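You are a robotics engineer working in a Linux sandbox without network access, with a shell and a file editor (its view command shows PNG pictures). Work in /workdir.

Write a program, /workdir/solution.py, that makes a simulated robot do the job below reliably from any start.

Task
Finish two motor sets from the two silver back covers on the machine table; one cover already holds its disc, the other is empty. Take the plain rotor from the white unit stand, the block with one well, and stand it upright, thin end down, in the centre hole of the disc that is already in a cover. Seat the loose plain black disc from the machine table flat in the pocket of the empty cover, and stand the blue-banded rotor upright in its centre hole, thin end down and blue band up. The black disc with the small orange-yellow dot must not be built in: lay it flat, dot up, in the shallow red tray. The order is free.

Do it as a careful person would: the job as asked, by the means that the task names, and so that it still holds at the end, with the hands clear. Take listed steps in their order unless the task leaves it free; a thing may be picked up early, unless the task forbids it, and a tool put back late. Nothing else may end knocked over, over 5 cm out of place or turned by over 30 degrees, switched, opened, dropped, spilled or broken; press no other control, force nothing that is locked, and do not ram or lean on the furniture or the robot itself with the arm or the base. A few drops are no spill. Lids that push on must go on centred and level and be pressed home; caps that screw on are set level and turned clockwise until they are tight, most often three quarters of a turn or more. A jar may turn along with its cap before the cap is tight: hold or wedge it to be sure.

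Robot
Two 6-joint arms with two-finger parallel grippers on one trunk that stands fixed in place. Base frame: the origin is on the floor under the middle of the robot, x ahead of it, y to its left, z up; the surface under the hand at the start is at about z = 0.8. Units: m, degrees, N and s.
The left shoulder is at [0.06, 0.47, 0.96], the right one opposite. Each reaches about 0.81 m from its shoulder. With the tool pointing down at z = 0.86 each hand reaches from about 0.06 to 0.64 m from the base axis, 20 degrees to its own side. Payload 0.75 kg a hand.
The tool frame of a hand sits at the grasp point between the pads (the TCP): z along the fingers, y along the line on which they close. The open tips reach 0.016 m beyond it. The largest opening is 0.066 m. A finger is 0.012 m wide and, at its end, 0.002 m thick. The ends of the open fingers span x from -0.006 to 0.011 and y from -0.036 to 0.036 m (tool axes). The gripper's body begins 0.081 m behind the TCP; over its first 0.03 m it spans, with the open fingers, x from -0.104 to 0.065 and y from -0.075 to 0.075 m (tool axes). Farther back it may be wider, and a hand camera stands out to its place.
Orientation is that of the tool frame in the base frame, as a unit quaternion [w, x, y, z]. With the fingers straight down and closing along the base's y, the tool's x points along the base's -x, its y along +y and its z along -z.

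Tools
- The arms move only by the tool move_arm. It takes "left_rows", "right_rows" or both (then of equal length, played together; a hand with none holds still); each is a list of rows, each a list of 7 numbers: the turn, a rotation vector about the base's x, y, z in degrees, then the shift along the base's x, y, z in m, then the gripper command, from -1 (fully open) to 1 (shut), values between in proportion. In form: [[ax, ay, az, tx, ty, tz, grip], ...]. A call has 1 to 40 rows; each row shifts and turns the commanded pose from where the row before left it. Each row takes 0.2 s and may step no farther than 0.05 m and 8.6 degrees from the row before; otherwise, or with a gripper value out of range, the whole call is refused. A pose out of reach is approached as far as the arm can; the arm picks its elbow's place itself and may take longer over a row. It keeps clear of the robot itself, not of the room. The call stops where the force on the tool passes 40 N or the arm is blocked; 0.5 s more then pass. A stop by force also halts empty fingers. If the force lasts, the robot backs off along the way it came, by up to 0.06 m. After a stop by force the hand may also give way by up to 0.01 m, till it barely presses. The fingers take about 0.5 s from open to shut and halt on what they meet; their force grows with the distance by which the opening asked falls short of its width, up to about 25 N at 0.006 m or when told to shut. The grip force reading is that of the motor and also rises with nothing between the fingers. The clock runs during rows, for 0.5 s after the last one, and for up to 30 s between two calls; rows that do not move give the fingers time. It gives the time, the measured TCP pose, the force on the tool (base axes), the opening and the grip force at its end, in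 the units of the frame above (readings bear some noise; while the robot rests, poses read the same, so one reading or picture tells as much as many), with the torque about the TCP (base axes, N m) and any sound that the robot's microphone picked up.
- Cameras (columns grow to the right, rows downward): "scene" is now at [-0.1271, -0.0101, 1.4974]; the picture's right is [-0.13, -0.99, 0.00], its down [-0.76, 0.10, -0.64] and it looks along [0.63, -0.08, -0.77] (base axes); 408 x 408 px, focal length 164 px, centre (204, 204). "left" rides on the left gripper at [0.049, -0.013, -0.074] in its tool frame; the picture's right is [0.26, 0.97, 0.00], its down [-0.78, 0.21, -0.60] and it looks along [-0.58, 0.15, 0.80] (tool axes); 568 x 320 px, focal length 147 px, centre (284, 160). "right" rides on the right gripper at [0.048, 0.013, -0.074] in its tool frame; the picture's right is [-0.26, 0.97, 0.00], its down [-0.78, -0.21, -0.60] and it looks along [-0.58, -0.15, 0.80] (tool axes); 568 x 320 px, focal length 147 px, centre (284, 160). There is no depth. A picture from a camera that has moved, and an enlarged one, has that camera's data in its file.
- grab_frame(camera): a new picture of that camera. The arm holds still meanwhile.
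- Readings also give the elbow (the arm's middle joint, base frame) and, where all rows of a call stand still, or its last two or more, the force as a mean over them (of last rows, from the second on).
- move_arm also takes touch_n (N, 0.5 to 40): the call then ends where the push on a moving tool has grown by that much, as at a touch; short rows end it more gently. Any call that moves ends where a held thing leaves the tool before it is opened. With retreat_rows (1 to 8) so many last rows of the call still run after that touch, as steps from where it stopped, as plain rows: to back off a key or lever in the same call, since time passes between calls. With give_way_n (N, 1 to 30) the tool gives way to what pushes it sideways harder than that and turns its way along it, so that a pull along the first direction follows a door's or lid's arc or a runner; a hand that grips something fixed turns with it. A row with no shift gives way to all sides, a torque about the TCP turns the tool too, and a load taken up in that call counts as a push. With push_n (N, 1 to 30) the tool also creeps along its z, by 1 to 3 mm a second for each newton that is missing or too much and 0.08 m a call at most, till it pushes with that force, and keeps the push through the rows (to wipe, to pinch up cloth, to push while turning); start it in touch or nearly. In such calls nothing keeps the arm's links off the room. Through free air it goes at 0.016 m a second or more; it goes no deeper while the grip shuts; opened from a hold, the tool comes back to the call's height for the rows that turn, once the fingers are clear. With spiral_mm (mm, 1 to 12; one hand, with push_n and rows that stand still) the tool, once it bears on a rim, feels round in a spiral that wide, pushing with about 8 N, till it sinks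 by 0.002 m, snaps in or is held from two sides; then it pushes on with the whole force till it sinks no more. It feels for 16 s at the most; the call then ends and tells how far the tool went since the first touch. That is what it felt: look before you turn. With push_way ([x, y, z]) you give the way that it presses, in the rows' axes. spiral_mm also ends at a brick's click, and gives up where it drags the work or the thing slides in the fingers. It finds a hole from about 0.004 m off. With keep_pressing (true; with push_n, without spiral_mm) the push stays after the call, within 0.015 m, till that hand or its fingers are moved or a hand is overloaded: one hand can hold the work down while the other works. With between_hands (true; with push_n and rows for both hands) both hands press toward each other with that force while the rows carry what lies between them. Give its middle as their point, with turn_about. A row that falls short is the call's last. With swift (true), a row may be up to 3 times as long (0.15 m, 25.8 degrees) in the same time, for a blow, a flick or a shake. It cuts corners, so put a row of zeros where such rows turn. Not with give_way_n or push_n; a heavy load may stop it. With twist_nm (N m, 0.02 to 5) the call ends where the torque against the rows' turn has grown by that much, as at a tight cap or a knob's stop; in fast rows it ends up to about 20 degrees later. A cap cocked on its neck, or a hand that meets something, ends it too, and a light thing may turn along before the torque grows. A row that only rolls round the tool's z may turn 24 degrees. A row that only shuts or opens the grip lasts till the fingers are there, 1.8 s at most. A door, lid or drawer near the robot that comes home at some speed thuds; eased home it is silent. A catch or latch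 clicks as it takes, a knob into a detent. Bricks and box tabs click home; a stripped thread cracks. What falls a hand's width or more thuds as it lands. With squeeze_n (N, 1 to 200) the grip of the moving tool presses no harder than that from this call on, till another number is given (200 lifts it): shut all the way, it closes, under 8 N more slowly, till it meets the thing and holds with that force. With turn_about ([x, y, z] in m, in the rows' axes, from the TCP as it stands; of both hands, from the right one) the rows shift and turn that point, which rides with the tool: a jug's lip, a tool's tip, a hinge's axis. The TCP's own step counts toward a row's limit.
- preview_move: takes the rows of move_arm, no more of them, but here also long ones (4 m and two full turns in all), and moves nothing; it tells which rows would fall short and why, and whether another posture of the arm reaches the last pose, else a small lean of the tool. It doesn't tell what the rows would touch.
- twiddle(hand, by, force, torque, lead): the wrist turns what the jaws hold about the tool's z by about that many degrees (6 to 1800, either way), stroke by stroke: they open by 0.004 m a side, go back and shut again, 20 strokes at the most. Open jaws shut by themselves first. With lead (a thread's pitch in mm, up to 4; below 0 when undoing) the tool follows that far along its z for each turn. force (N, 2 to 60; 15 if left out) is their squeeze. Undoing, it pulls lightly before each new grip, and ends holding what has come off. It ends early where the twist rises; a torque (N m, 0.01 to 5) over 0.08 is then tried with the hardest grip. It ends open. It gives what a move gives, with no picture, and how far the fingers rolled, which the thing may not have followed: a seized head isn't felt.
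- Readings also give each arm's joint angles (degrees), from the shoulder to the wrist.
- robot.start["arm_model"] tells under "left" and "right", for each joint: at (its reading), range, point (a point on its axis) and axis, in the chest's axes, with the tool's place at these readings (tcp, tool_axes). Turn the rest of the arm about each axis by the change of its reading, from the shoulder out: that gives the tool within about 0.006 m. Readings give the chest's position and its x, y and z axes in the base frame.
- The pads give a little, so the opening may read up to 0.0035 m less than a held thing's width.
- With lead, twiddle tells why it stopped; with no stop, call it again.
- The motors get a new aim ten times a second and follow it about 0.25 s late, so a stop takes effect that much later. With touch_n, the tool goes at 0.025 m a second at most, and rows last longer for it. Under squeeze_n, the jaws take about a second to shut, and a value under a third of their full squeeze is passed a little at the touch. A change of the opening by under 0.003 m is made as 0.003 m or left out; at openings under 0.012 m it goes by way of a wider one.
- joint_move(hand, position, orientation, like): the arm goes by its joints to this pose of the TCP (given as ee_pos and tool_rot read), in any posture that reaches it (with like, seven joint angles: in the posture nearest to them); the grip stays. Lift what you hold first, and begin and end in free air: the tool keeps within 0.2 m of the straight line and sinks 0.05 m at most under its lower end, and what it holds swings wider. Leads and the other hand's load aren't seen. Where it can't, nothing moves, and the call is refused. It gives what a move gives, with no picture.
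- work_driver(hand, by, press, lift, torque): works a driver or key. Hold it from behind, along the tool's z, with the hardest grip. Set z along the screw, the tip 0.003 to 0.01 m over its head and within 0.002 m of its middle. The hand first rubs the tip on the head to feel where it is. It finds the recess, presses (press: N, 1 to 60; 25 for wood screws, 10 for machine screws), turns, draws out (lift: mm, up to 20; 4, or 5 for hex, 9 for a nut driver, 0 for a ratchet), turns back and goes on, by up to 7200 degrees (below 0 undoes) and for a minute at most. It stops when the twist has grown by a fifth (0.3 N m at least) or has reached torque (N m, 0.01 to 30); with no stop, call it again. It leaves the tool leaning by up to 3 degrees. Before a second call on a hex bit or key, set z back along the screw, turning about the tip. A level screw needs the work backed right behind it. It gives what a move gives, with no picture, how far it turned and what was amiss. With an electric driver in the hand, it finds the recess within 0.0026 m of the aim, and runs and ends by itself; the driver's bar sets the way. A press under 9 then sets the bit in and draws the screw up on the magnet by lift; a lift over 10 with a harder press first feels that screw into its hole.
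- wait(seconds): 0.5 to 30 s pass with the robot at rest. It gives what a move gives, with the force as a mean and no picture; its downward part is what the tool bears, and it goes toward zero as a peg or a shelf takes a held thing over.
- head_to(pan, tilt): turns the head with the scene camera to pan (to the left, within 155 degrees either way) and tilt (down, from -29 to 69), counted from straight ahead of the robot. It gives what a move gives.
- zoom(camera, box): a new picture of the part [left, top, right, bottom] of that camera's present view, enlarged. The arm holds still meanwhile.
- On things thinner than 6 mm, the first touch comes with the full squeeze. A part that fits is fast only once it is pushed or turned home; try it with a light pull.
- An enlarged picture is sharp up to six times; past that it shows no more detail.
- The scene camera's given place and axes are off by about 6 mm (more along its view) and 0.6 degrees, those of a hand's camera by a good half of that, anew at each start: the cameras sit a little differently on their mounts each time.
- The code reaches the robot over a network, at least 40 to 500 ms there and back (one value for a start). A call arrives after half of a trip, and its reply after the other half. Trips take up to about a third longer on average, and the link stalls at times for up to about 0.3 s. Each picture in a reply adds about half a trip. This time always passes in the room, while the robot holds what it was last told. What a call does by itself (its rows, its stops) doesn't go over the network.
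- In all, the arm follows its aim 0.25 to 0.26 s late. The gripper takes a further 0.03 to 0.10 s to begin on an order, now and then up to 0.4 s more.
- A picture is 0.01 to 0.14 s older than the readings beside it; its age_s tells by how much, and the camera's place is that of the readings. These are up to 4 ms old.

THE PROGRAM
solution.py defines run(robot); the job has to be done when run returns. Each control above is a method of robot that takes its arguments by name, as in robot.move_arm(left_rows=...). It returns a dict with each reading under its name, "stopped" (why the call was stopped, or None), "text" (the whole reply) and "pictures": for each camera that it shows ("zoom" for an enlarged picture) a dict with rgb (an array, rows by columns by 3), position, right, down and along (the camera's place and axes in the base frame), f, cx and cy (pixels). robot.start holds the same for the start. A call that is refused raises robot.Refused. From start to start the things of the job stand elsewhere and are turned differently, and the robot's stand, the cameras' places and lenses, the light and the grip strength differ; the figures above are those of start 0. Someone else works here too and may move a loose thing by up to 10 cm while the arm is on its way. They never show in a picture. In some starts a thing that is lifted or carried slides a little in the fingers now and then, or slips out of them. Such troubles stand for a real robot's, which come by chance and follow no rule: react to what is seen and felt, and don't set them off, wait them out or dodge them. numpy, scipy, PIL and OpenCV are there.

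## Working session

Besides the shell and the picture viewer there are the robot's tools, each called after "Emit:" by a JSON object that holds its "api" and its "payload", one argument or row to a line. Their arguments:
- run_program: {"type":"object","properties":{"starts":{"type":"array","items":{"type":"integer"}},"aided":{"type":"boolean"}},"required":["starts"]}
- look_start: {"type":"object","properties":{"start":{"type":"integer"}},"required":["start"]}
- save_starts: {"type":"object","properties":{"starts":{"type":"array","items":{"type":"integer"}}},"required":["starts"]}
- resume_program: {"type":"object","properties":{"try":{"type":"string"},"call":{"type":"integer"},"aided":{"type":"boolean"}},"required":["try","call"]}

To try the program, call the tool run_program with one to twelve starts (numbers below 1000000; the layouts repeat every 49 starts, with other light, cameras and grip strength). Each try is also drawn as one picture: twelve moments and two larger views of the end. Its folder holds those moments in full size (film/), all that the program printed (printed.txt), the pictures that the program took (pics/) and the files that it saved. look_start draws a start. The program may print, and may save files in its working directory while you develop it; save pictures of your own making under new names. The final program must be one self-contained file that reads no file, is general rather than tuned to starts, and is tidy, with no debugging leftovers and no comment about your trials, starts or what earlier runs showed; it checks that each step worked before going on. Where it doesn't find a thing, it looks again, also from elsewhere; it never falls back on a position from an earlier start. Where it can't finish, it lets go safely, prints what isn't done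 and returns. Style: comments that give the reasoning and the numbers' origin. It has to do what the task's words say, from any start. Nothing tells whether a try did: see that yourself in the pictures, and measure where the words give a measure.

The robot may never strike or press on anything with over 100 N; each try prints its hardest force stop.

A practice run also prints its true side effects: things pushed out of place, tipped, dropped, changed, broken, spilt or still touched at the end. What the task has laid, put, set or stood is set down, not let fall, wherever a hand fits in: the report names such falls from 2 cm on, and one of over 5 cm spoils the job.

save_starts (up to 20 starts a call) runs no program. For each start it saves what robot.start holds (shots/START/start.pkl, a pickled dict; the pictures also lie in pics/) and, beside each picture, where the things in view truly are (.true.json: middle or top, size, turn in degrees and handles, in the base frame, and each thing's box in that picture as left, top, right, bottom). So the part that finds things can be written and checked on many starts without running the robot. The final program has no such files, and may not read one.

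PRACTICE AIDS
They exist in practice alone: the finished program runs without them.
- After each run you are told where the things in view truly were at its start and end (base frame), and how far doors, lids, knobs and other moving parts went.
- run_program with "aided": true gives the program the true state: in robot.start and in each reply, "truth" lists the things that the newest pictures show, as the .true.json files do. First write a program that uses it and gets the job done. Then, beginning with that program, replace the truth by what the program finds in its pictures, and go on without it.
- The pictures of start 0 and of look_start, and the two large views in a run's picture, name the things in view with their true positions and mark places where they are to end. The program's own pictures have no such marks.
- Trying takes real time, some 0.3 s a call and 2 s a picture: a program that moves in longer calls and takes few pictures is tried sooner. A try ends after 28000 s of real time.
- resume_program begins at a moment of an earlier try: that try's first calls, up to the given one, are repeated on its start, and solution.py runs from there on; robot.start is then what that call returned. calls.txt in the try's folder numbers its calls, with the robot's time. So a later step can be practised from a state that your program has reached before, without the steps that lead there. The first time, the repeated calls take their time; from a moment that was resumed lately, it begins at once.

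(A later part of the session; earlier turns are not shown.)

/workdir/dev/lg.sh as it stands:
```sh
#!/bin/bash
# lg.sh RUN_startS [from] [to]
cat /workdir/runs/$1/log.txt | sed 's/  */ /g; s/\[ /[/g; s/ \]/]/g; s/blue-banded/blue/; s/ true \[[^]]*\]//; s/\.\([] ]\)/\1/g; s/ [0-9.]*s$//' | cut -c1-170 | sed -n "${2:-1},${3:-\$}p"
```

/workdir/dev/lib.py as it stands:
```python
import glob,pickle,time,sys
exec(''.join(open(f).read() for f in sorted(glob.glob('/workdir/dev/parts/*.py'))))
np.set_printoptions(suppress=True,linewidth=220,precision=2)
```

```bash
cd /workdir/dev && ./lg.sh 024_start7 | grep -v ' v[0-9]* .* ok ' | grep -v fingers | cut -c1-140 | grep -B8 -A14 'arm stopped'; echo ------; ./lg.sh 024_start10 | grep -v fingers | cut -c1-140 | sed -n '/TAKE dotted/,/TAKE blue/p' | grep -v 'scene .* ok'
```

```text
 169.1 c111 edge miss [-0.3 -0.6 -1.8 0.3 -0.4] F [0 1 0]
 170.5 c112 edge miss [0.2 0.8 1.7 0.6 -0.6] F [5 14 1]
 172.0 c113 edge miss [-0.8 -0.5 -1.8 0.3 0.2] F [-4 -10 -2]
 173.4 c114 edge miss [0 -0.6 -1 0.1 -0.8] F [-6 -15 -1]
 174.8 c115 edge miss [-1.3 0.2 -0.6 0.2 -0.8] F [-8 -20 0]
 176.8 c116 jaws 0 -> 58.5
 176.8 c117 taken; grip error [-1.7 0.2 -0.7 -0.4 -0.8 0]
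 176.8 c117 SET dotted disc
 178.5 c118 PRINT the right arm stopped: stopped in row 4 (right hand): the force on the tool passed its limit at 40 N (the readings are fro
 181.3 c119 line miss [3.1 5 10.8 0.5 -0.4] F [3 9 -2] over 0.4
 181.3 c119 SET dotted disc
 185.6 c121 relieved q [66.7 62.4 33.2 -45.9 92 36.2] over -0.2 limit 10.2
 194.5 c122 travel right to [709.3 -251.1 866.1] miss [1.6 1.7 -0.6 -0.5 -0.5 0.8] q [13.9 58.1 39.2 21.7 52.6 -42] zero [-0.1 0.1 0.2 0.2 -
 197.2 c125 line miss [3 2.4 3.7 -0.3 -1.1] F [18 4 -4] over 0.2
 199.4 c128 edge miss [-2.5 -0.1 -2.8 -0.5 0.2] F [9 2 -4]
 200.8 c129 edge miss [-0.7 1.1 1.2 -0.3 -0.4] F [25 5 -3]
 202.2 c130 edge miss [0.6 -1.2 3.2 -0.5 -0.5] F [11 3 -3]
 203.7 c131 jaws 66 -> 65.9
 206.9 c132 line miss [1.1 0.2 8.6 -0.1 -0.6] F [-9 -3 -1] over -0.9
 215.7 c134 travel right to [330 -440 1040] miss [1 0.3 -2.9 -0.1 -0 0.1] q [6.5 -16.2 111.2 -0.3 84.7 5.4] zero [-0.1 0.1 0.2 0.2 0 0.9]
 215.7 c143 STOCK done [1, 1, 1, 0]
 215.7 c143 TAKE blue rotor right lean 65
 219.6 c144 jaws 54 -> 53.8
------
 159.0 c78 TAKE dotted disc right lean 25
 164.2 c79 jaws 66 -> 66.0
 168.4 c80 travel right to [315.2 18.4 884.3] miss [0.3 0.3 -5.2 -0.4 -0.1 0.1] q [68.2 31.9 82 -20.6 47.1 44.7] zero [-0.7 -0.4 0.8 1.1 -0.
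 168.4 c81 v040 right dotted disc ok f235 sup 1.00 n 104 sur 1.1 err [2 -0.5 -0.1] tilt 0.1/0
 168.4 c82 v041 right stand ok f608 sup 0.81 n 78 sur 0.8 err [3.2 0.5 0] tilt 0.3/0
 168.4 c83 v042 right empty cover ok f537 sup 0.85 n 61 sur 1.8 err [2.3 0.1 -0.1] tilt 0.1/0
 168.4 c83 v043 right plain disc ok f537 sup 1.00 n 40 sur 1.6 err [1.9 0.1 0.2] tilt 0.1/0
 173.4 c84 line miss [-0.1 -2.1 -1.2 -0.3 0.1] F [-3 -9 -4] over -3.1
 173.4 c85 v044 right dotted disc ok f209 sup 1.00 n 104 sur 0.8 err [1 0.5 -0.1] tilt 0.1/0
 175.9 c86 edge miss [0.1 2.6 2.5 0.6 0] F [4 13 0]
 177.7 c87 edge miss [-1 -1.5 -1.1 -0.2 0] F [-1 -4 -3]
 179.4 c88 edge miss [-0.3 0.5 1.4 0 -0.4] F [1 -1 -1]
 181.6 c89 line miss [0.3 1.6 1 0.1 -0.1] F [4 13 -2] over -3.0
 181.6 c90 v045 right dotted disc ok f198 sup 1.00 n 98 sur 0.7 err [0.9 0.4 -0.1] tilt 0.2/0
 184.1 c91 edge miss [-0.7 0.2 -0 0.3 -0.1] F [-1 1 -3]
 185.9 c92 jaws 0 -> 59.3
 185.9 c93 v046 right dotted disc HELD ok f508 sup 1.00 n 93 sur 0.3 err [0.6 0.7 0.4] tilt 0.3/0
 185.9 c93 taken; grip error [-0.4 -0 -0.3 0.2 -0.5 -0]
 185.9 c93 SET dotted disc
 190.0 c94 line miss [-0.1 -0.6 3.6 0.4 -0.2] F [-3 -8 -4] over -2.4
 190.0 c95 v047 right dotted disc HELD ok f531 sup 0.99 n 92 sur 0.0 err [0.5 0.1 0.1] tilt 0.2/1
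 190.0 c95 relieved q [67.9 32.9 84.7 -21.2 42.7 46.3] over -2.4 limit 10.7
 198.1 c96 PRINT the right arm stopped: stopped in row 28 (right hand): the held thing left the tool; the commanded pose is now the measured
 199.8 c97 jaws 14 -> 14.0
 207.9 c98 travel right to [330 -440 1040] miss [2.1 0.5 11.5 -0.4 -0.7 -0.1] q [7.2 -16.4 108.5 -1.4 87.2 6.2] zero [-0.5 -0.2 0.6 0.9 -0.4
 207.9 c107 v049 scene tray FAIL f1134 sup 0.96 n 75 sur 7.2 err [3.5 -0.4 0] tilt 0.1/0
 207.9 c107 find tray Tray err [6.2 -14.1 0] tilt 0.1/0
 207.9 c107 find dotted disc Disc err [2.6 0 -0.2] tilt 0.0/0
 207.9 c107 STOCK done [1, 1, 0, 0]
 207.9 c107 TAKE dotted disc right lean 25
 218.5 c108 jaws 66 -> 66.0
 227.1 c109 travel right to [649.2 -184 884.3] miss [1.3 0.5 0.9 -0.2 -0.2 -0] q [25.9 52.4 43 1 59.7 -5.8] zero [-0.5 -0.2 0.6 0.9 -0.5 0.7
 227.1 c110 v054 right dotted disc ok f234 sup 1.00 n 104 sur 0.8 err [2.2 -0.6 -0.2] tilt 0.1/0
 230.7 c111 line miss [4.4 1.6 12.1 0.3 -1.3] F [13 6 4] over -1.5
 230.7 c112 v055 right dotted disc FAIL f201 None err [-41.8 -36.6 -0.2] tilt 0.1/0
 230.7 c113 v056 right dotted disc FAIL f184 None err [-41.8 -36.6 -0.2] tilt 0.1/0
 230.7 c113 PRINT the right camera does not show the dotted disc where it should be
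 236.1 c114 line miss [-2.1 -0.2 -0 -0.1 0.6] F [-17 -8 -2] over -2.0
 243.9 c115 travel right to [330 -440 1040] miss [-0 -0.3 -1.3 0.1 0.4 -0.1] q [6.7 -15.9 110.4 -0.8 85.9 5.5] zero [-0.5 -0.2 0.7 0.9 -0.5 
 243.9 c124 find dotted disc Disc err [1.8 -0.5 -0.2] tilt 0.0/0
 243.9 c124 STOCK done [1, 1, 0, 0]
 243.9 c124 TAKE dotted disc right lean 35
 252.9 c125 jaws 66 -> 66.0
 263.5 c127 travel right to [690.6 -149.4 883.9] miss [-0.2 -0.7 -9.2 -0.5 0.8 0.1] q [26.8 63.8 25.7 1.4 56.6 -5] zero [-0.5 -0.2 0.7 0.9 -
 263.5 c128 v063 right dotted disc ok f214 sup 1.00 n 104 sur 0.6 err [1.8 -0.5 -0.2] tilt 0.0/0
 267.0 c129 line miss [-0.4 1.4 1.9 0.3 -0.1] F [-6 -3 0] over -1.0
 267.0 c130 v064 right dotted disc ok f201 sup 1.00 n 104 sur 1.1 err [1.1 -0.6 -0.2] tilt 0.1/0
 269.5 c131 edge miss [-0.8 -1.4 -2.1 -0.5 0.1] F [-14 -7 -5]
 271.3 c132 edge miss [0.1 0.3 0.5 0.1 -0.1] F [27 14 -1]
 273.6 c133 line miss [3.3 1.3 11.6 0.3 -0.8] F [9 5 2] over -1.0
 273.6 c134 v065 right dotted disc ok f192 sup 1.00 n 104 sur 0.7 err [1.1 -0.9 -0.2] tilt 0.1/0
 276.1 c135 edge miss [-0.8 -0.1 -1.9 -0 -0.1] F [-10 -4 -4]
 278.1 c136 edge miss [0.4 0.6 1.4 0.2 -0.4] F [-18 -10 -2]
 279.8 c137 edge miss [-1.2 -0 2.7 -0.1 0.2] F [-21 -10 -2]
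 281.6 c138 edge miss [0.6 0.7 2.4 0.2 -0.4] F [-4 -2 -2]
 283.3 c139 edge miss [-0.5 0.3 -1.8 0.2 -0.3] F [25 13 -1]
 285.1 c140 edge miss [1 0.6 -1.3 0.3 -0.8] F [5 3 -3]
 286.8 c141 jaws 0 -> 59.3
 286.8 c142 v066 right dotted disc HELD ok f546 sup 0.97 n 89 sur 0.5 err [1.7 -0.6 0.1] tilt 0.3/0
 286.8 c142 taken; grip error [0.4 0.1 -1.4 0 -0.4 -0]
 286.8 c142 SET dotted disc
 291.2 c143 line miss [3.9 1.6 2.3 -0 -0.1] F [16 8 -4] over 0.1
 291.2 c144 v067 right dotted disc HELD ok f580 sup 0.96 n 88 sur 0.1 err [2.7 -0.9 0.4] tilt 0.4/0
 294.2 c145 PRINT the right arm stopped: stopped in row 4 (right hand): the held thing left the tool; the commanded pose is now the measured
 296.0 c146 jaws 14 -> 14.0
 306.9 c148 travel right to [330 -440 1040] miss [3.1 2.8 16.4 -1 -0.7 -0.1] q [8.1 -16.1 107.2 -2 88.4 7] zero [-0.5 -0.2 0.7 0.9 -0.6 0.8]
 306.9 c157 find dotted disc Disc err [1.5 -0 -0.2] tilt 0.0/0
 306.9 c157 STOCK done [1, 1, 0, 0]
 306.9 c157 TAKE blue rotor right lean 55
 385.8 c192 TAKE dotted disc right lean 45
 388.7 c193 jaws 66 -> 66.0
 400.9 c195 travel right to [693.1 -148.2 883] miss [-0.4 -3.2 -1.9 -0.6 0.2 -0.3] q [33.6 59.9 36.7 -33 48.5 46.6] zero [-0.5 -0.1 0.4 1.1 
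 400.9 c196 v094 right dotted disc ok f190 sup 1.00 n 104 sur 1.1 err [0.8 -0.6 -0.2] tilt 0.1/0
 404.4 c197 line miss [1 -1 1.9 -0.6 0] F [-10 -7 -1] over -1.1
 404.4 c198 v095 right dotted disc ok f197 sup 1.00 n 104 sur 1.0 err [0.6 -1.2 -0.2] tilt 0.1/0
 407.6 c199 line miss [-0.5 0.7 -3.4 -0.2 0.2] F [7 4 -5] over -1.1
 407.6 c200 v096 right dotted disc ok f206 sup 0.94 n 93 sur 0.7 err [0.8 -0.7 -0.2] tilt 0.1/0
 410.1 c201 edge miss [-0.3 0.4 0.4 -0.2 -0.2] F [5 4 -2]
 411.8 c202 jaws 0 -> 58.5
 411.8 c203 v097 right dotted disc HELD ok f605 sup 0.94 n 88 sur 0.8 err [0.9 -0.2 -0.4] tilt 0.3/0
 411.8 c203 taken; grip error [-1.3 0.1 0.4 -0.2 0.1 0]
 411.8 c203 SET dotted disc
 415.9 c204 line miss [0.7 -0.1 6.1 0.1 -0.5] F [19 13 -3] over -0.1
 415.9 c205 v098 right dotted disc HELD ok f656 sup 0.96 n 90 sur 0.3 err [2 -0.3 1.6] tilt 0.8/0
 419.3 c206 relieved q [33.8 61.7 37.2 -47.1 58.6 49.7] over -0.2 limit 10.7
 422.9 c207 travel right to [714.1 -302.8 866.5] miss [1.1 -0.1 1.4 0.1 -0.1 -0.1] q [21.9 51.5 55.8 -40.9 41.3 59.1] zero [-0.5 -0.1 0.4 1.
 422.9 c208 v099 right dotted disc HELD ok f657 sup 0.97 n 91 sur 0.2 err [1.3 -1.4 0.3] tilt 0.2/0
 422.9 c209 v100 right tray ok f188 sup 1.00 n 30 sur 1.6 err [-0.1 -0.3 0.1] tilt 0.2/0
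 422.9 c209 v101 right dotted disc HELD ok f188 sup 0.98 n 88 sur 0.7 err [1.2 -1.2 -1] tilt 0.1/0
 426.8 c210 line miss [-1.4 -0 -3.5 -0.4 0.4] F [-2 -1 -5] over -0.7
 426.8 c211 v102 right dotted disc HELD ok f658 sup 0.68 n 64 sur 0.4 err [1.3 -1.2 -0.4] tilt 0.9/1
 426.8 c212 v103 right tray ok f148 sup 1.00 n 33 sur 0.7 err [-0 -0.8 0.1] tilt 0.2/0
 426.8 c212 v104 right dotted disc HELD ok f148 sup 0.63 n 57 sur 0.5 err [1.2 -1.1 -0.1] tilt 0.8/0
 430.1 c213 edge miss [2.8 0.8 4 -0.4 0.2] F [10 3 -4]
 431.9 c214 jaws 66 -> 66.0
 435.4 c215 line miss [2.3 -0.2 7.2 -0 -0.8] F [16 7 0] over -1.6
 435.4 c216 v105 right dotted disc ok f376 sup 0.97 n 101 sur 0.5 err [0.3 -0.8 0.8] tilt 0.7/0
 444.6 c217 travel right to [330 -440 1040] miss [-1.4 0.3 1.3 0.3 0.4 -0.1] q [6.7 -16.3 110.6 -0.7 86.1 5.5] zero [-0.4 -0.1 0.3 1 -0.2 0.
 444.6 c226 STOCK done [1, 1, 1, 1]
 444.6 c226 END real 611 cpu 45
```

```bash
cd /workdir/dev && ./lg.sh 024_start9 | grep -E 'plain rotor|built-in|filled' | cut -c1-140 | head -48
```

```text
 11.6 c13 find filled cover Cover err [-7.6 16.1 -0] tilt 0.1/0
 11.6 c13 find built-in disc SeatedDisc err [-9 15.8 0.5] tilt 0.1/0
 11.6 c13 find plain rotor Rotor err [-4.2 16.7 -0] tilt 0.2/0
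 11.6 c13 TAKE plain rotor left lean 45
 48.0 c16 v001 left plain rotor ok f180 sup 0.70 n 96 sur 2.4 err [0.4 11.4 -0] tilt 0.2/0
 48.0 c18 v003 left filled cover ok f545 sup 0.79 n 37 sur 1.2 err [0.9 10.3 -0] tilt 0.1/0
 48.0 c18 v004 left built-in disc ok f545 sup 1.00 n 40 sur 1.1 err [1 10.1 0.4] tilt 0.0/0
 54.0 c20 v005 left plain rotor ok f243 sup 0.78 n 98 sur 1.2 err [3.6 11 -0.1] tilt 0.2/0
 58.9 c22 v006 left plain rotor ok f163 sup 0.73 n 84 sur 1.3 err [3.5 11.4 -0.1] tilt 0.2/0
 65.6 c26 v007 left plain rotor HELD ok f165 sup 0.75 n 59 sur 0.4 err [3.8 11.5 0.2] tilt 0.3/0
 65.6 c26 SET plain rotor
 71.0 c28 v008 left plain rotor HELD ok f154 sup 0.69 n 72 sur 0.6 err [4.4 12 0.7] tilt 0.9/0
 79.0 c31 v009 left plain rotor HELD ok f152 sup 0.63 n 66 sur 0.6 err [0.9 12.7 1.2] tilt 0.7/1
 79.0 c32 v010 left filled cover ok f426 sup 0.84 n 36 sur 1.3 err [-2.5 11.6 -0] tilt 0.0/0
 79.0 c32 v011 left built-in disc ok f426 sup 1.00 n 40 sur 2.9 err [-0.1 11.9 0.3] tilt 0.0/0
 83.2 c34 v012 left plain rotor HELD ok f153 sup 0.61 n 63 sur 0.2 err [0.3 12.7 1.4] tilt 0.1/1
 83.2 c35 v013 left filled cover ok f418 sup 0.94 n 44 sur 1.8 err [0.7 11 0] tilt 0.1/0
 83.2 c35 v014 left built-in disc ok f418 sup 0.97 n 30 sur 1.3 err [1 10.9 0.4] tilt 0.0/0
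 83.2 c36 v015 scene filled cover ok f1208 sup 0.81 n 46 sur 1.1 err [1 10.7 -0] tilt 0.1/0
 83.2 c36 v016 scene built-in disc ok f1208 sup 1.00 n 24 sur 1.4 err [1.1 10.8 0.3] tilt 0.0/0
 83.2 c36 v017 scene plain rotor HELD FAIL f1208 sup 0.49 n 26 sur 0.5 err [1.3 12.2 0.4] tilt 0.2/1
 100.0 c43 v018 left plain rotor ok f240 sup 0.72 n 93 sur 1.1 err [0.8 10.6 0.4] tilt 0.8/0
 298.6 c143 v071 right plain rotor FAIL f705 sup 0.23 n 30 sur 3.5 err [-1.1 8.7 -1] tilt 0.8/0
 298.6 c144 v072 right filled cover FAIL f883 sup 0.44 n 15 sur 1.9 err [-2.4 4.8 -0] tilt 0.1/0
 298.6 c144 v073 right built-in disc FAIL f883 None err [-2.3 4.8 0.3] tilt 0.0/0
 330.8 c156 TAKE plain rotor left lean 50
 341.1 c159 v081 left plain rotor ok f337 sup 0.68 n 94 sur 1.3 err [-0.5 7.9 -0.9] tilt 0.9/0
 341.1 c160 v082 left filled cover ok f487 sup 0.82 n 47 sur 1.4 err [-2.3 4.7 -0] tilt 0.0/0
 341.1 c160 v083 left built-in disc ok f487 sup 0.88 n 21 sur 0.6 err [-2.2 4.6 0.3] tilt 0.0/0
 345.7 c162 v084 left plain rotor ok f272 sup 0.71 n 94 sur 1.5 err [-1.3 6.8 -0.8] tilt 1.3/0
 350.3 c164 v085 left plain rotor ok f183 sup 0.72 n 84 sur 1.6 err [-1.6 6 -0.2] tilt 1.4/0
 353.2 c166 v086 left plain rotor HELD ok f171 sup 0.65 n 58 sur 0.6 err [-1.7 6.7 -0.3] tilt 1.3/0
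 353.2 c166 SET plain rotor
 357.9 c168 v087 left plain rotor HELD ok f157 sup 0.62 n 67 sur 0.6 err [-1.7 6.2 -0] tilt 1.7/0
 373.2 c171 v088 left plain rotor HELD ok f157 sup 0.55 n 64 sur 3.6 err [-4.7 4.5 -1.6] tilt 7.6/13
 373.2 c172 v089 left filled cover ok f411 sup 0.89 n 33 sur 1.5 err [-1.9 3.7 -0.1] tilt 0.1/0
 373.2 c172 v090 left built-in disc ok f411 sup 0.86 n 25 sur 1.3 err [-2 4 0.2] tilt 0.1/0
 380.0 c177 v095 left plain rotor HELD ok f162 sup 0.64 n 76 sur 2.0 err [-2.4 5 0.4] tilt 4.0/5
 380.0 c178 v096 left filled cover ok f450 sup 0.93 n 37 sur 0.8 err [-2.1 5 -0] tilt 0.1/0
 380.0 c178 v097 left built-in disc ok f450 sup 1.00 n 29 sur 1.1 err [-2.1 5.2 0.3] tilt 0.0/0
 380.0 c179 v098 scene filled cover ok f1208 sup 0.85 n 50 sur 1.5 err [-1.2 4.4 -0] tilt 0.1/0
 380.0 c179 v099 scene built-in disc ok f1208 sup 0.91 n 29 sur 0.6 err [-1.1 4.4 0.3] tilt 0.0/0
 380.0 c179 v100 scene plain rotor HELD ok f1208 sup 0.78 n 99 sur 1.2 err [-2.4 3.8 0.5] tilt 5.3/5
 404.4 c190 v101 left plain rotor ok f258 sup 0.65 n 86 sur 0.9 err [-1.7 4.4 -0.5] tilt 0.7/0
 413.3 c200 v104 scene filled cover ok f1208 sup 0.85 n 50 sur 0.8 err [-1 4.1 -0] tilt 0.1/0
 413.3 c200 v107 scene plain rotor ok f1208 sup 0.72 n 101 sur 1.5 err [-0.5 4.6 -0.3] tilt 0.5/0
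```

```bash
cd /workdir/dev && for r in 024_start7 024_start8 024_start10; do echo == $r; ./lg.sh $r | grep -v fingers | awk '/SET .*rotor/{p=1} /TAKE|STOCK/{p=0} p' | grep -E 'edge|line|SET|scene|jaws|PRINT' | grep -v 'scene [sftedb].* ok' | cut -c1-120; done; cat t22.py
```

```text
== 024_start7
 46.5 c25 SET plain rotor
 50.9 c26 line miss [-0.2 -1.2 0.5 0.3 -0.1] F [0 1 -10] over 1.3
 61.6 c34 line miss [-0.3 -0.9 -2.2 -0.3 0.2] F [11 -2 -9] over -1.6
 61.6 c37 v019 scene plain rotor HELD ok f1104 sup 0.69 n 88 sur 1.0 err [-0.1 -1.3 0.9] tilt 1.0/1
 64.1 c38 edge miss [-0.6 -0.1 0.8 -1 0.1] F [0 -1 -10]
 65.5 c39 edge miss [-0.8 -0.3 1 -1.1 0.1] F [-1 0 -11]
 67.0 c40 edge miss [-0.6 -0.1 1.3 -1.1 -0.5] F [5 -1 -9]
 68.4 c41 edge miss [-1.4 0.3 -1 -0.7 0.2] F [-6 0 -10]
 70.8 c42 line miss [0.6 0.1 3.6 -0.4 -0.1] F [-1 -1 -8] over -1.4
 72.2 c43 jaws 54 -> 53.4
 75.7 c44 line miss [-1.5 -0.1 -1.9 0.3 0.5] F [3 0 -2] over -4.6
 238.8 c156 SET blue rotor
 242.9 c157 line miss [0.7 0.1 -1.4 -0 0.5] F [-16 -7 -11] over 1.6
 264.9 c167 line miss [-0.6 -0.9 0.8 0 0.1] F [8 4 -11] over 1.3
 264.9 c170 v094 scene plain disc ok f1104 sup 0.94 n 29 sur 1.6 err [0.8 0.3 0.5] tilt 0.2/0
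 267.4 c171 edge miss [-1.9 2 1.7 -0.8 0.1] F [3 2 -11]
 268.9 c172 edge miss [-1 0.7 -0.9 -0.8 -0] F [-9 -3 -8]
 270.3 c173 edge miss [1.4 -1.4 -0.6 -0.8 -0.1] F [6 3 -10]
 271.7 c174 edge miss [0.6 -0.6 -0.4 -0.8 -0.1] F [2 3 -10]
 273.1 c175 edge miss [0.2 -0.2 0.5 -0.5 0.7] F [0 1 -10]
 274.6 c176 edge miss [-0.6 -0.3 -0.8 -0.4 1.7] F [0 -1 -10]
 277.0 c177 line miss [0.6 2.4 4.5 0.6 -0.1] F [5 3 -10] over 1.4
 278.4 c178 jaws 54 -> 54.2
 281.9 c179 line miss [-0.8 0.2 -1.7 0.1 0.2] F [4 0 -3] over -2.8
 289.1 c190 v102 scene plain rotor ok f1104 sup 0.75 n 106 sur 0.4 err [1.3 1.3 0.1] tilt 0.1/0
== 024_start8
 48.7 c25 SET plain rotor
 53.1 c26 line miss [0.1 -0.4 -2.3 0.3 -0.2] F [6 -4 -10] over 0.5
 70.1 c33 line miss [-0.4 0.6 0.8 0.4 0.6] F [-2 4 -11] over -0.7
 70.1 c36 v016 scene plain rotor HELD FAIL f1223 sup 0.40 n 19 sur 0.9 err [7.1 -4.7 0.9] tilt 0.3/2
 72.6 c37 edge miss [0 0.9 1 -0.1 -0.6] F [2 -3 -10]
 74.0 c38 edge miss [0.6 0.7 1.3 -0.2 -1] F [0 0 -11]
 75.5 c39 edge miss [-0.7 0.1 1.8 -0 -0.9] F [0 0 -10]
 77.1 c40 edge miss [-0.1 0.8 -0.3 0.1 -1.4] F [3 -4 -10]
 78.5 c41 edge miss [-0.7 1 0.1 0.2 -1] F [1 -2 -10]
 80.0 c42 edge miss [-0.3 0.1 0.5 0.1 -1.6] F [0 1 -12]
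 81.4 c43 edge miss [1 0.1 0.5 1.1 -0.8] F [5 -6 -10]
 83.8 c44 line miss [0.4 1.2 4 0.6 -0.4] F [5 -7 -8] over -0.5
 85.2 c45 jaws 54 -> 53.6
 88.8 c46 line miss [1.1 0.9 2.9 -0.1 -0.3] F [1 0 0] over -3.0
 200.0 c120 SET blue rotor
 203.8 c121 line miss [3 1 2.5 0 0.6] F [12 6 -8] over 0.3
 216.9 c130 line miss [-2 -0.1 -2 0.2 0.3] F [-3 -1 -10] over -0.5
 216.9 c133 v068 scene plain disc ok f1223 sup 0.94 n 29 sur 1.0 err [4.2 -4.1 0.3] tilt 0.0/0
 219.5 c134 edge miss [0.2 0.5 1.6 0.5 -1.1] F [-4 -1 -10]
 220.9 c135 edge miss [-0.3 0.2 -0.4 0.4 -0.9] F [9 1 -12]
 222.4 c136 edge miss [1 0.6 3.9 0.6 -2.3] F [10 4 -9]
 225.0 c137 line miss [6 4.7 16.6 1.4 -0.7] F [10 4 -2] over -0.3
 227.8 c138 line miss [5.8 5 16.6 1.3 -1] F [-5 -1 -2] over -0.3
 230.4 c139 line miss [6 4.9 16.6 1.6 -1.1] F [6 2 -2] over -0.3
 231.8 c140 jaws 54 -> 54.6
 235.4 c141 line miss [1.1 0.6 1.2 0.2 -0.3] F [-1 0 -2] over -3.9
== 024_start10
 60.7 c25 SET plain rotor
 66.0 c26 line miss [-0.9 -1.4 1.7 -0.4 -0.1] F [-2 1 -10] over 0.8
 77.5 c32 line miss [-1.4 0.3 -0.2 0.1 0.2] F [-3 4 -10] over -0.8
 77.5 c35 v017 scene plain rotor HELD FAIL f1134 sup 0.39 n 23 sur 1.0 err [0.6 -2.8 0.3] tilt 0.0/1
 81.8 c36 edge miss [-1.3 1.1 -0.7 0.3 -0.4] F [3 -4 -9]
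 83.6 c37 edge miss [-0.8 0.9 -0.4 0.2 -0.7] F [3 -4 -10]
 85.3 c38 edge miss [-0.1 0.9 0.1 0.2 -0.9] F [-3 3 -13]
 87.1 c39 edge miss [0.3 0.7 0.3 0.2 -1.2] F [9 -10 -9]
 88.8 c40 edge miss [-0.1 -0.1 0.6 0.1 -1.2] F [4 -5 -9]
 90.6 c41 edge miss [0.2 0.4 2 1 -0.5] F [-3 5 -10]
 93.5 c42 line miss [-1.3 0.1 4.2 0.3 -0] F [1 -3 -6] over -0.7
 95.3 c43 jaws 54 -> 53.6
 99.0 c44 line miss [1 -1.3 5.2 -0.4 -0.5] F [0 0 0] over -3.2
 334.8 c167 SET blue rotor
 339.5 c168 line miss [3.9 0.7 4.5 -0 0.4] F [10 5 -8] over 0.5
 356.8 c176 line miss [-0.1 2.2 2.2 0.4 0.3] F [5 2 -12] over -1.2
 356.8 c179 v091 scene plain disc ok f1134 sup 0.97 n 30 sur 1.0 err [1.2 -0.1 0.2] tilt 0.2/0
 361.0 c180 edge miss [-0.2 1.3 0.7 -0.5 0.4] F [8 3 -10]
 362.7 c181 edge miss [-1.1 0.1 -0 -0.8 -0.1] F [2 3 -12]
 364.5 c182 edge miss [-1.1 0.5 0.8 -0.7 -0.4] F [-6 -1 -12]
 366.2 c183 edge miss [-0.1 -0.7 1.2 -0.6 -0.7] F [2 1 -12]
 368.0 c184 edge miss [-0.8 0.3 1.6 -0.2 -0.5] F [-3 0 -10]
 369.8 c185 edge miss [-1 0.5 0.3 -0.1 -1.1] F [8 3 -11]
 371.5 c186 edge miss [0.2 0.4 4 0.5 -0.4] F [6 5 -12]
 374.5 c187 line miss [3.3 6.6 16.6 1.8 -0.4] F [-4 -1 -1] over -1.0
 377.4 c188 line miss [3.4 6.6 16.5 2 -0.6] F [0 -1 -2] over -1.0
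 380.3 c189 line miss [0.2 1.9 3.7 0.5 -0.1] F [0 1 -11] over -1.0
 382.1 c190 jaws 54 -> 54.3
 385.8 c191 line miss [-1.1 0.8 4.2 0.5 0.2] F [5 1 -3] over -4.5
from lib import *
# enlarged overlay: t22.py run v1 v2 ... -> /tmp/m.png
def load(run,n):
    d=pickle.load(open(f'../runs/{run}/v{int(n):03d}.pkl','rb'));rgb=cv2.imdecode(d['rgb'],1)
    v=View(dict(rgb=rgb,f=d['f'],cx=d['centre'][0]+.5,cy=d['centre'][1]+.5,position=d['read_pose'][:3,3],right=d['read_pose'][:3,0],down=d['read_pose'][:3,1],along=d['read_pose'][:3,2]))
    v.hidden=np.unpackbits(d['hidden'])[:rgb.shape[0]*rgb.shape[1]].reshape(rgb.shape[:2]);sh=globals()[d['shape']]
    return d,v,(lambda p:sh.edges(p,d['screens']))
def crop(v,o,poses,size=560):
    px=[in_picture(v,o(P),P)[1] for P,c in poses];a=np.vstack(px);lo=np.maximum(a.min(0)-15,0).astype(int);hi=np.minimum(a.max(0)+15,v.size).astype(int)
    s=size/max(hi-lo);im=cv2.resize(np.ascontiguousarray(v.rgb[lo[1]:hi[1],lo[0]:hi[0]]),None,fx=s,fy=s,interpolation=cv2.INTER_CUBIC)
    for p,(P,c) in zip(px,poses):
        for q in p: cv2.circle(im,tuple(np.rint((q-lo+.5)*s-.5).astype(int).tolist()),1,c,-1)
    return im
def sheet(ims,out='/tmp/m.png'):
    h=max(i.shape[0] for i in ims);cv2.imwrite(out,np.hstack([np.pad(i,((0,h-i.shape[0]),(0,4),(0,0))) for i in ims])[:,:,::-1])
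if __name__=='__main__':
    ims=[]
    for n in sys.argv[2:]:
        d,v,o=load(sys.argv[1],n);ims.append(crop(v,o,[(d['pose'],(0,255,0))]+([(d['fit'],(255,0,0))] if d['fit'] is not None else [])))
    sheet(ims)
```

```bash
cd /workdir/dev && for r in 022_start3 022_start4 022_start5 022_start6 024_start7 024_start9 024_start10; do echo == $r; ./lg.sh $r | awk '/SET plain disc/{p=1;n=0} p{a[n++]=$0} /jaws 66/{if(p){for(i=0;i<n;i++){if(a[i]~/plain disc HELD/)d=a[i]; if(a[i]~/empty cover/)c=a[i]}; print d; print c; for(i=n-4;i<n-1;i++) if(a[i]~/edge/)print a[i]};p=0} /seat /{print}' | cut -c1-120; done
```

```text
== 022_start3
 185.5 c98 v047 right plain disc HELD ok f335 sup 0.79 n 73 sur 0.4 err [4.4 2.3 0.3] tilt 0.2/0
 185.5 c98 v048 right empty cover ok f335 sup 0.95 n 36 sur 1.1 err [4.6 2.7 0] tilt 0.1/0
 188.2 c99 edge miss [0.3 0 1.9 -0.1 0.5] F [-12 -10 -5]
 189.9 c100 edge miss [0.4 -0.1 1.6 -0.4 0.7] F [-4 -4 -4]
 194.8 c105 seat [0.6 0.6 22]
== 022_start4
 193.5 c108 v053 right plain disc HELD ok f437 sup 0.65 n 36 sur 0.5 err [0.2 -2.5 1.2] tilt 0.2/1
 193.5 c108 v054 right empty cover ok f437 sup 0.86 n 31 sur 0.5 err [0.9 -2.8 -0.1] tilt 0.1/0
 195.7 c109 edge miss [1.3 1.6 3.9 -0.3 0.1] F [11 12 0]
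== 022_start5
 163.4 c93 v045 right plain disc HELD ok f437 sup 0.69 n 37 sur 0.3 err [1.7 -4.1 -0.2] tilt 0.5/1
 163.4 c93 v046 right empty cover ok f437 sup 0.84 n 31 sur 1.0 err [1.7 -3.5 -0] tilt 0.1/0
 168.2 c96 edge miss [0.6 0.9 -0 0 0.4] F [-4 -3 -4]
 169.6 c97 edge miss [-0.1 0.3 -1 -0.1 0.5] F [2 2 -4]
 171.0 c98 edge miss [0.5 1.1 2.3 -0.1 0.7] F [14 9 1]
 175.6 c103 seat [1.4 0.7 22]
== 022_start6
 166.4 c97 v047 right plain disc HELD ok f381 sup 0.74 n 42 sur 0.4 err [3.1 -0.8 1.3] tilt 0.1/1
 166.4 c97 v048 right empty cover ok f381 sup 0.95 n 36 sur 0.9 err [4.2 -0.4 -0] tilt 0.1/0
 169.7 c99 edge miss [-0.8 -0.6 -0.5 -0.3 0.2] F [-2 -2 -4]
 171.1 c100 edge miss [-0.4 -0.3 -0.2 -0.2 0.1] F [1 0 -1]
 172.4 c101 edge miss [0.2 -0.1 0.9 -0.4 0.2] F [-4 -4 -5]
 177.0 c106 seat [0.7 0.2 22]
== 024_start7
 133.8 c86 v048 right plain disc HELD ok f395 sup 0.71 n 40 sur 0.5 err [1.7 -2.1 0.5] tilt 0.3/1
 133.8 c86 v047 right empty cover ok f395 sup 0.97 n 37 sur 0.8 err [2.3 -1.7 -0.2] tilt 0.2/0
 141.7 c91 edge miss [-0.9 0.4 -2.2 -0.2 0.5] F [15 14 -3]
 143.1 c92 edge miss [-1.4 -0.6 0.6 0.1 0.1] F [17 14 -1]
 144.5 c93 edge miss [-1.1 -0.4 2.5 0.2 0] F [11 11 0]
 149.2 c98 seat True [0.1 -0.3 22]
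== 024_start9
 155.8 c69 v030 right plain disc HELD ok f450 sup 0.80 n 74 sur 0.2 err [0.7 6.4 0.5] tilt 0.4/0
 155.8 c70 v031 right empty cover ok f423 sup 0.95 n 35 sur 2.1 err [1.1 6.2 0] tilt 0.2/0
 168.6 c76 edge miss [0.3 -0.4 -0.1 -0.3 0] F [-7 -8 -5]
 170.4 c77 edge miss [1.8 1 4.3 -0.1 -0.2] F [-3 -4 -3]
 172.3 c78 edge miss [0.9 0.6 2.1 -0.3 0] F [-1 0 -4]
 177.8 c82 seat False [0.9 0.3 26.8]
 181.6 c85 seat False [1 0.4 27.1]
 205.6 c98 seat True [0.3 -0.2 22]
== 024_start10
 145.0 c69 v034 right plain disc HELD ok f370 sup 0.74 n 61 sur 0.5 err [0.9 -2.2 0.1] tilt 0.3/1
 145.0 c69 v033 right empty cover ok f370 sup 0.92 n 35 sur 0.4 err [1.3 -1.4 -0.1] tilt 0.1/0
 150.1 c71 edge miss [0.4 0.7 -1 -0.2 0.4] F [3 3 -4]
 151.9 c72 edge miss [0.3 0.7 -0.7 -0.3 0.5] F [1 0 -4]
 153.8 c73 edge miss [0.3 0.7 2.6 -0.5 0.7] F [-8 -8 -5]
 159.0 c78 seat True [0.9 0.8 22]
```

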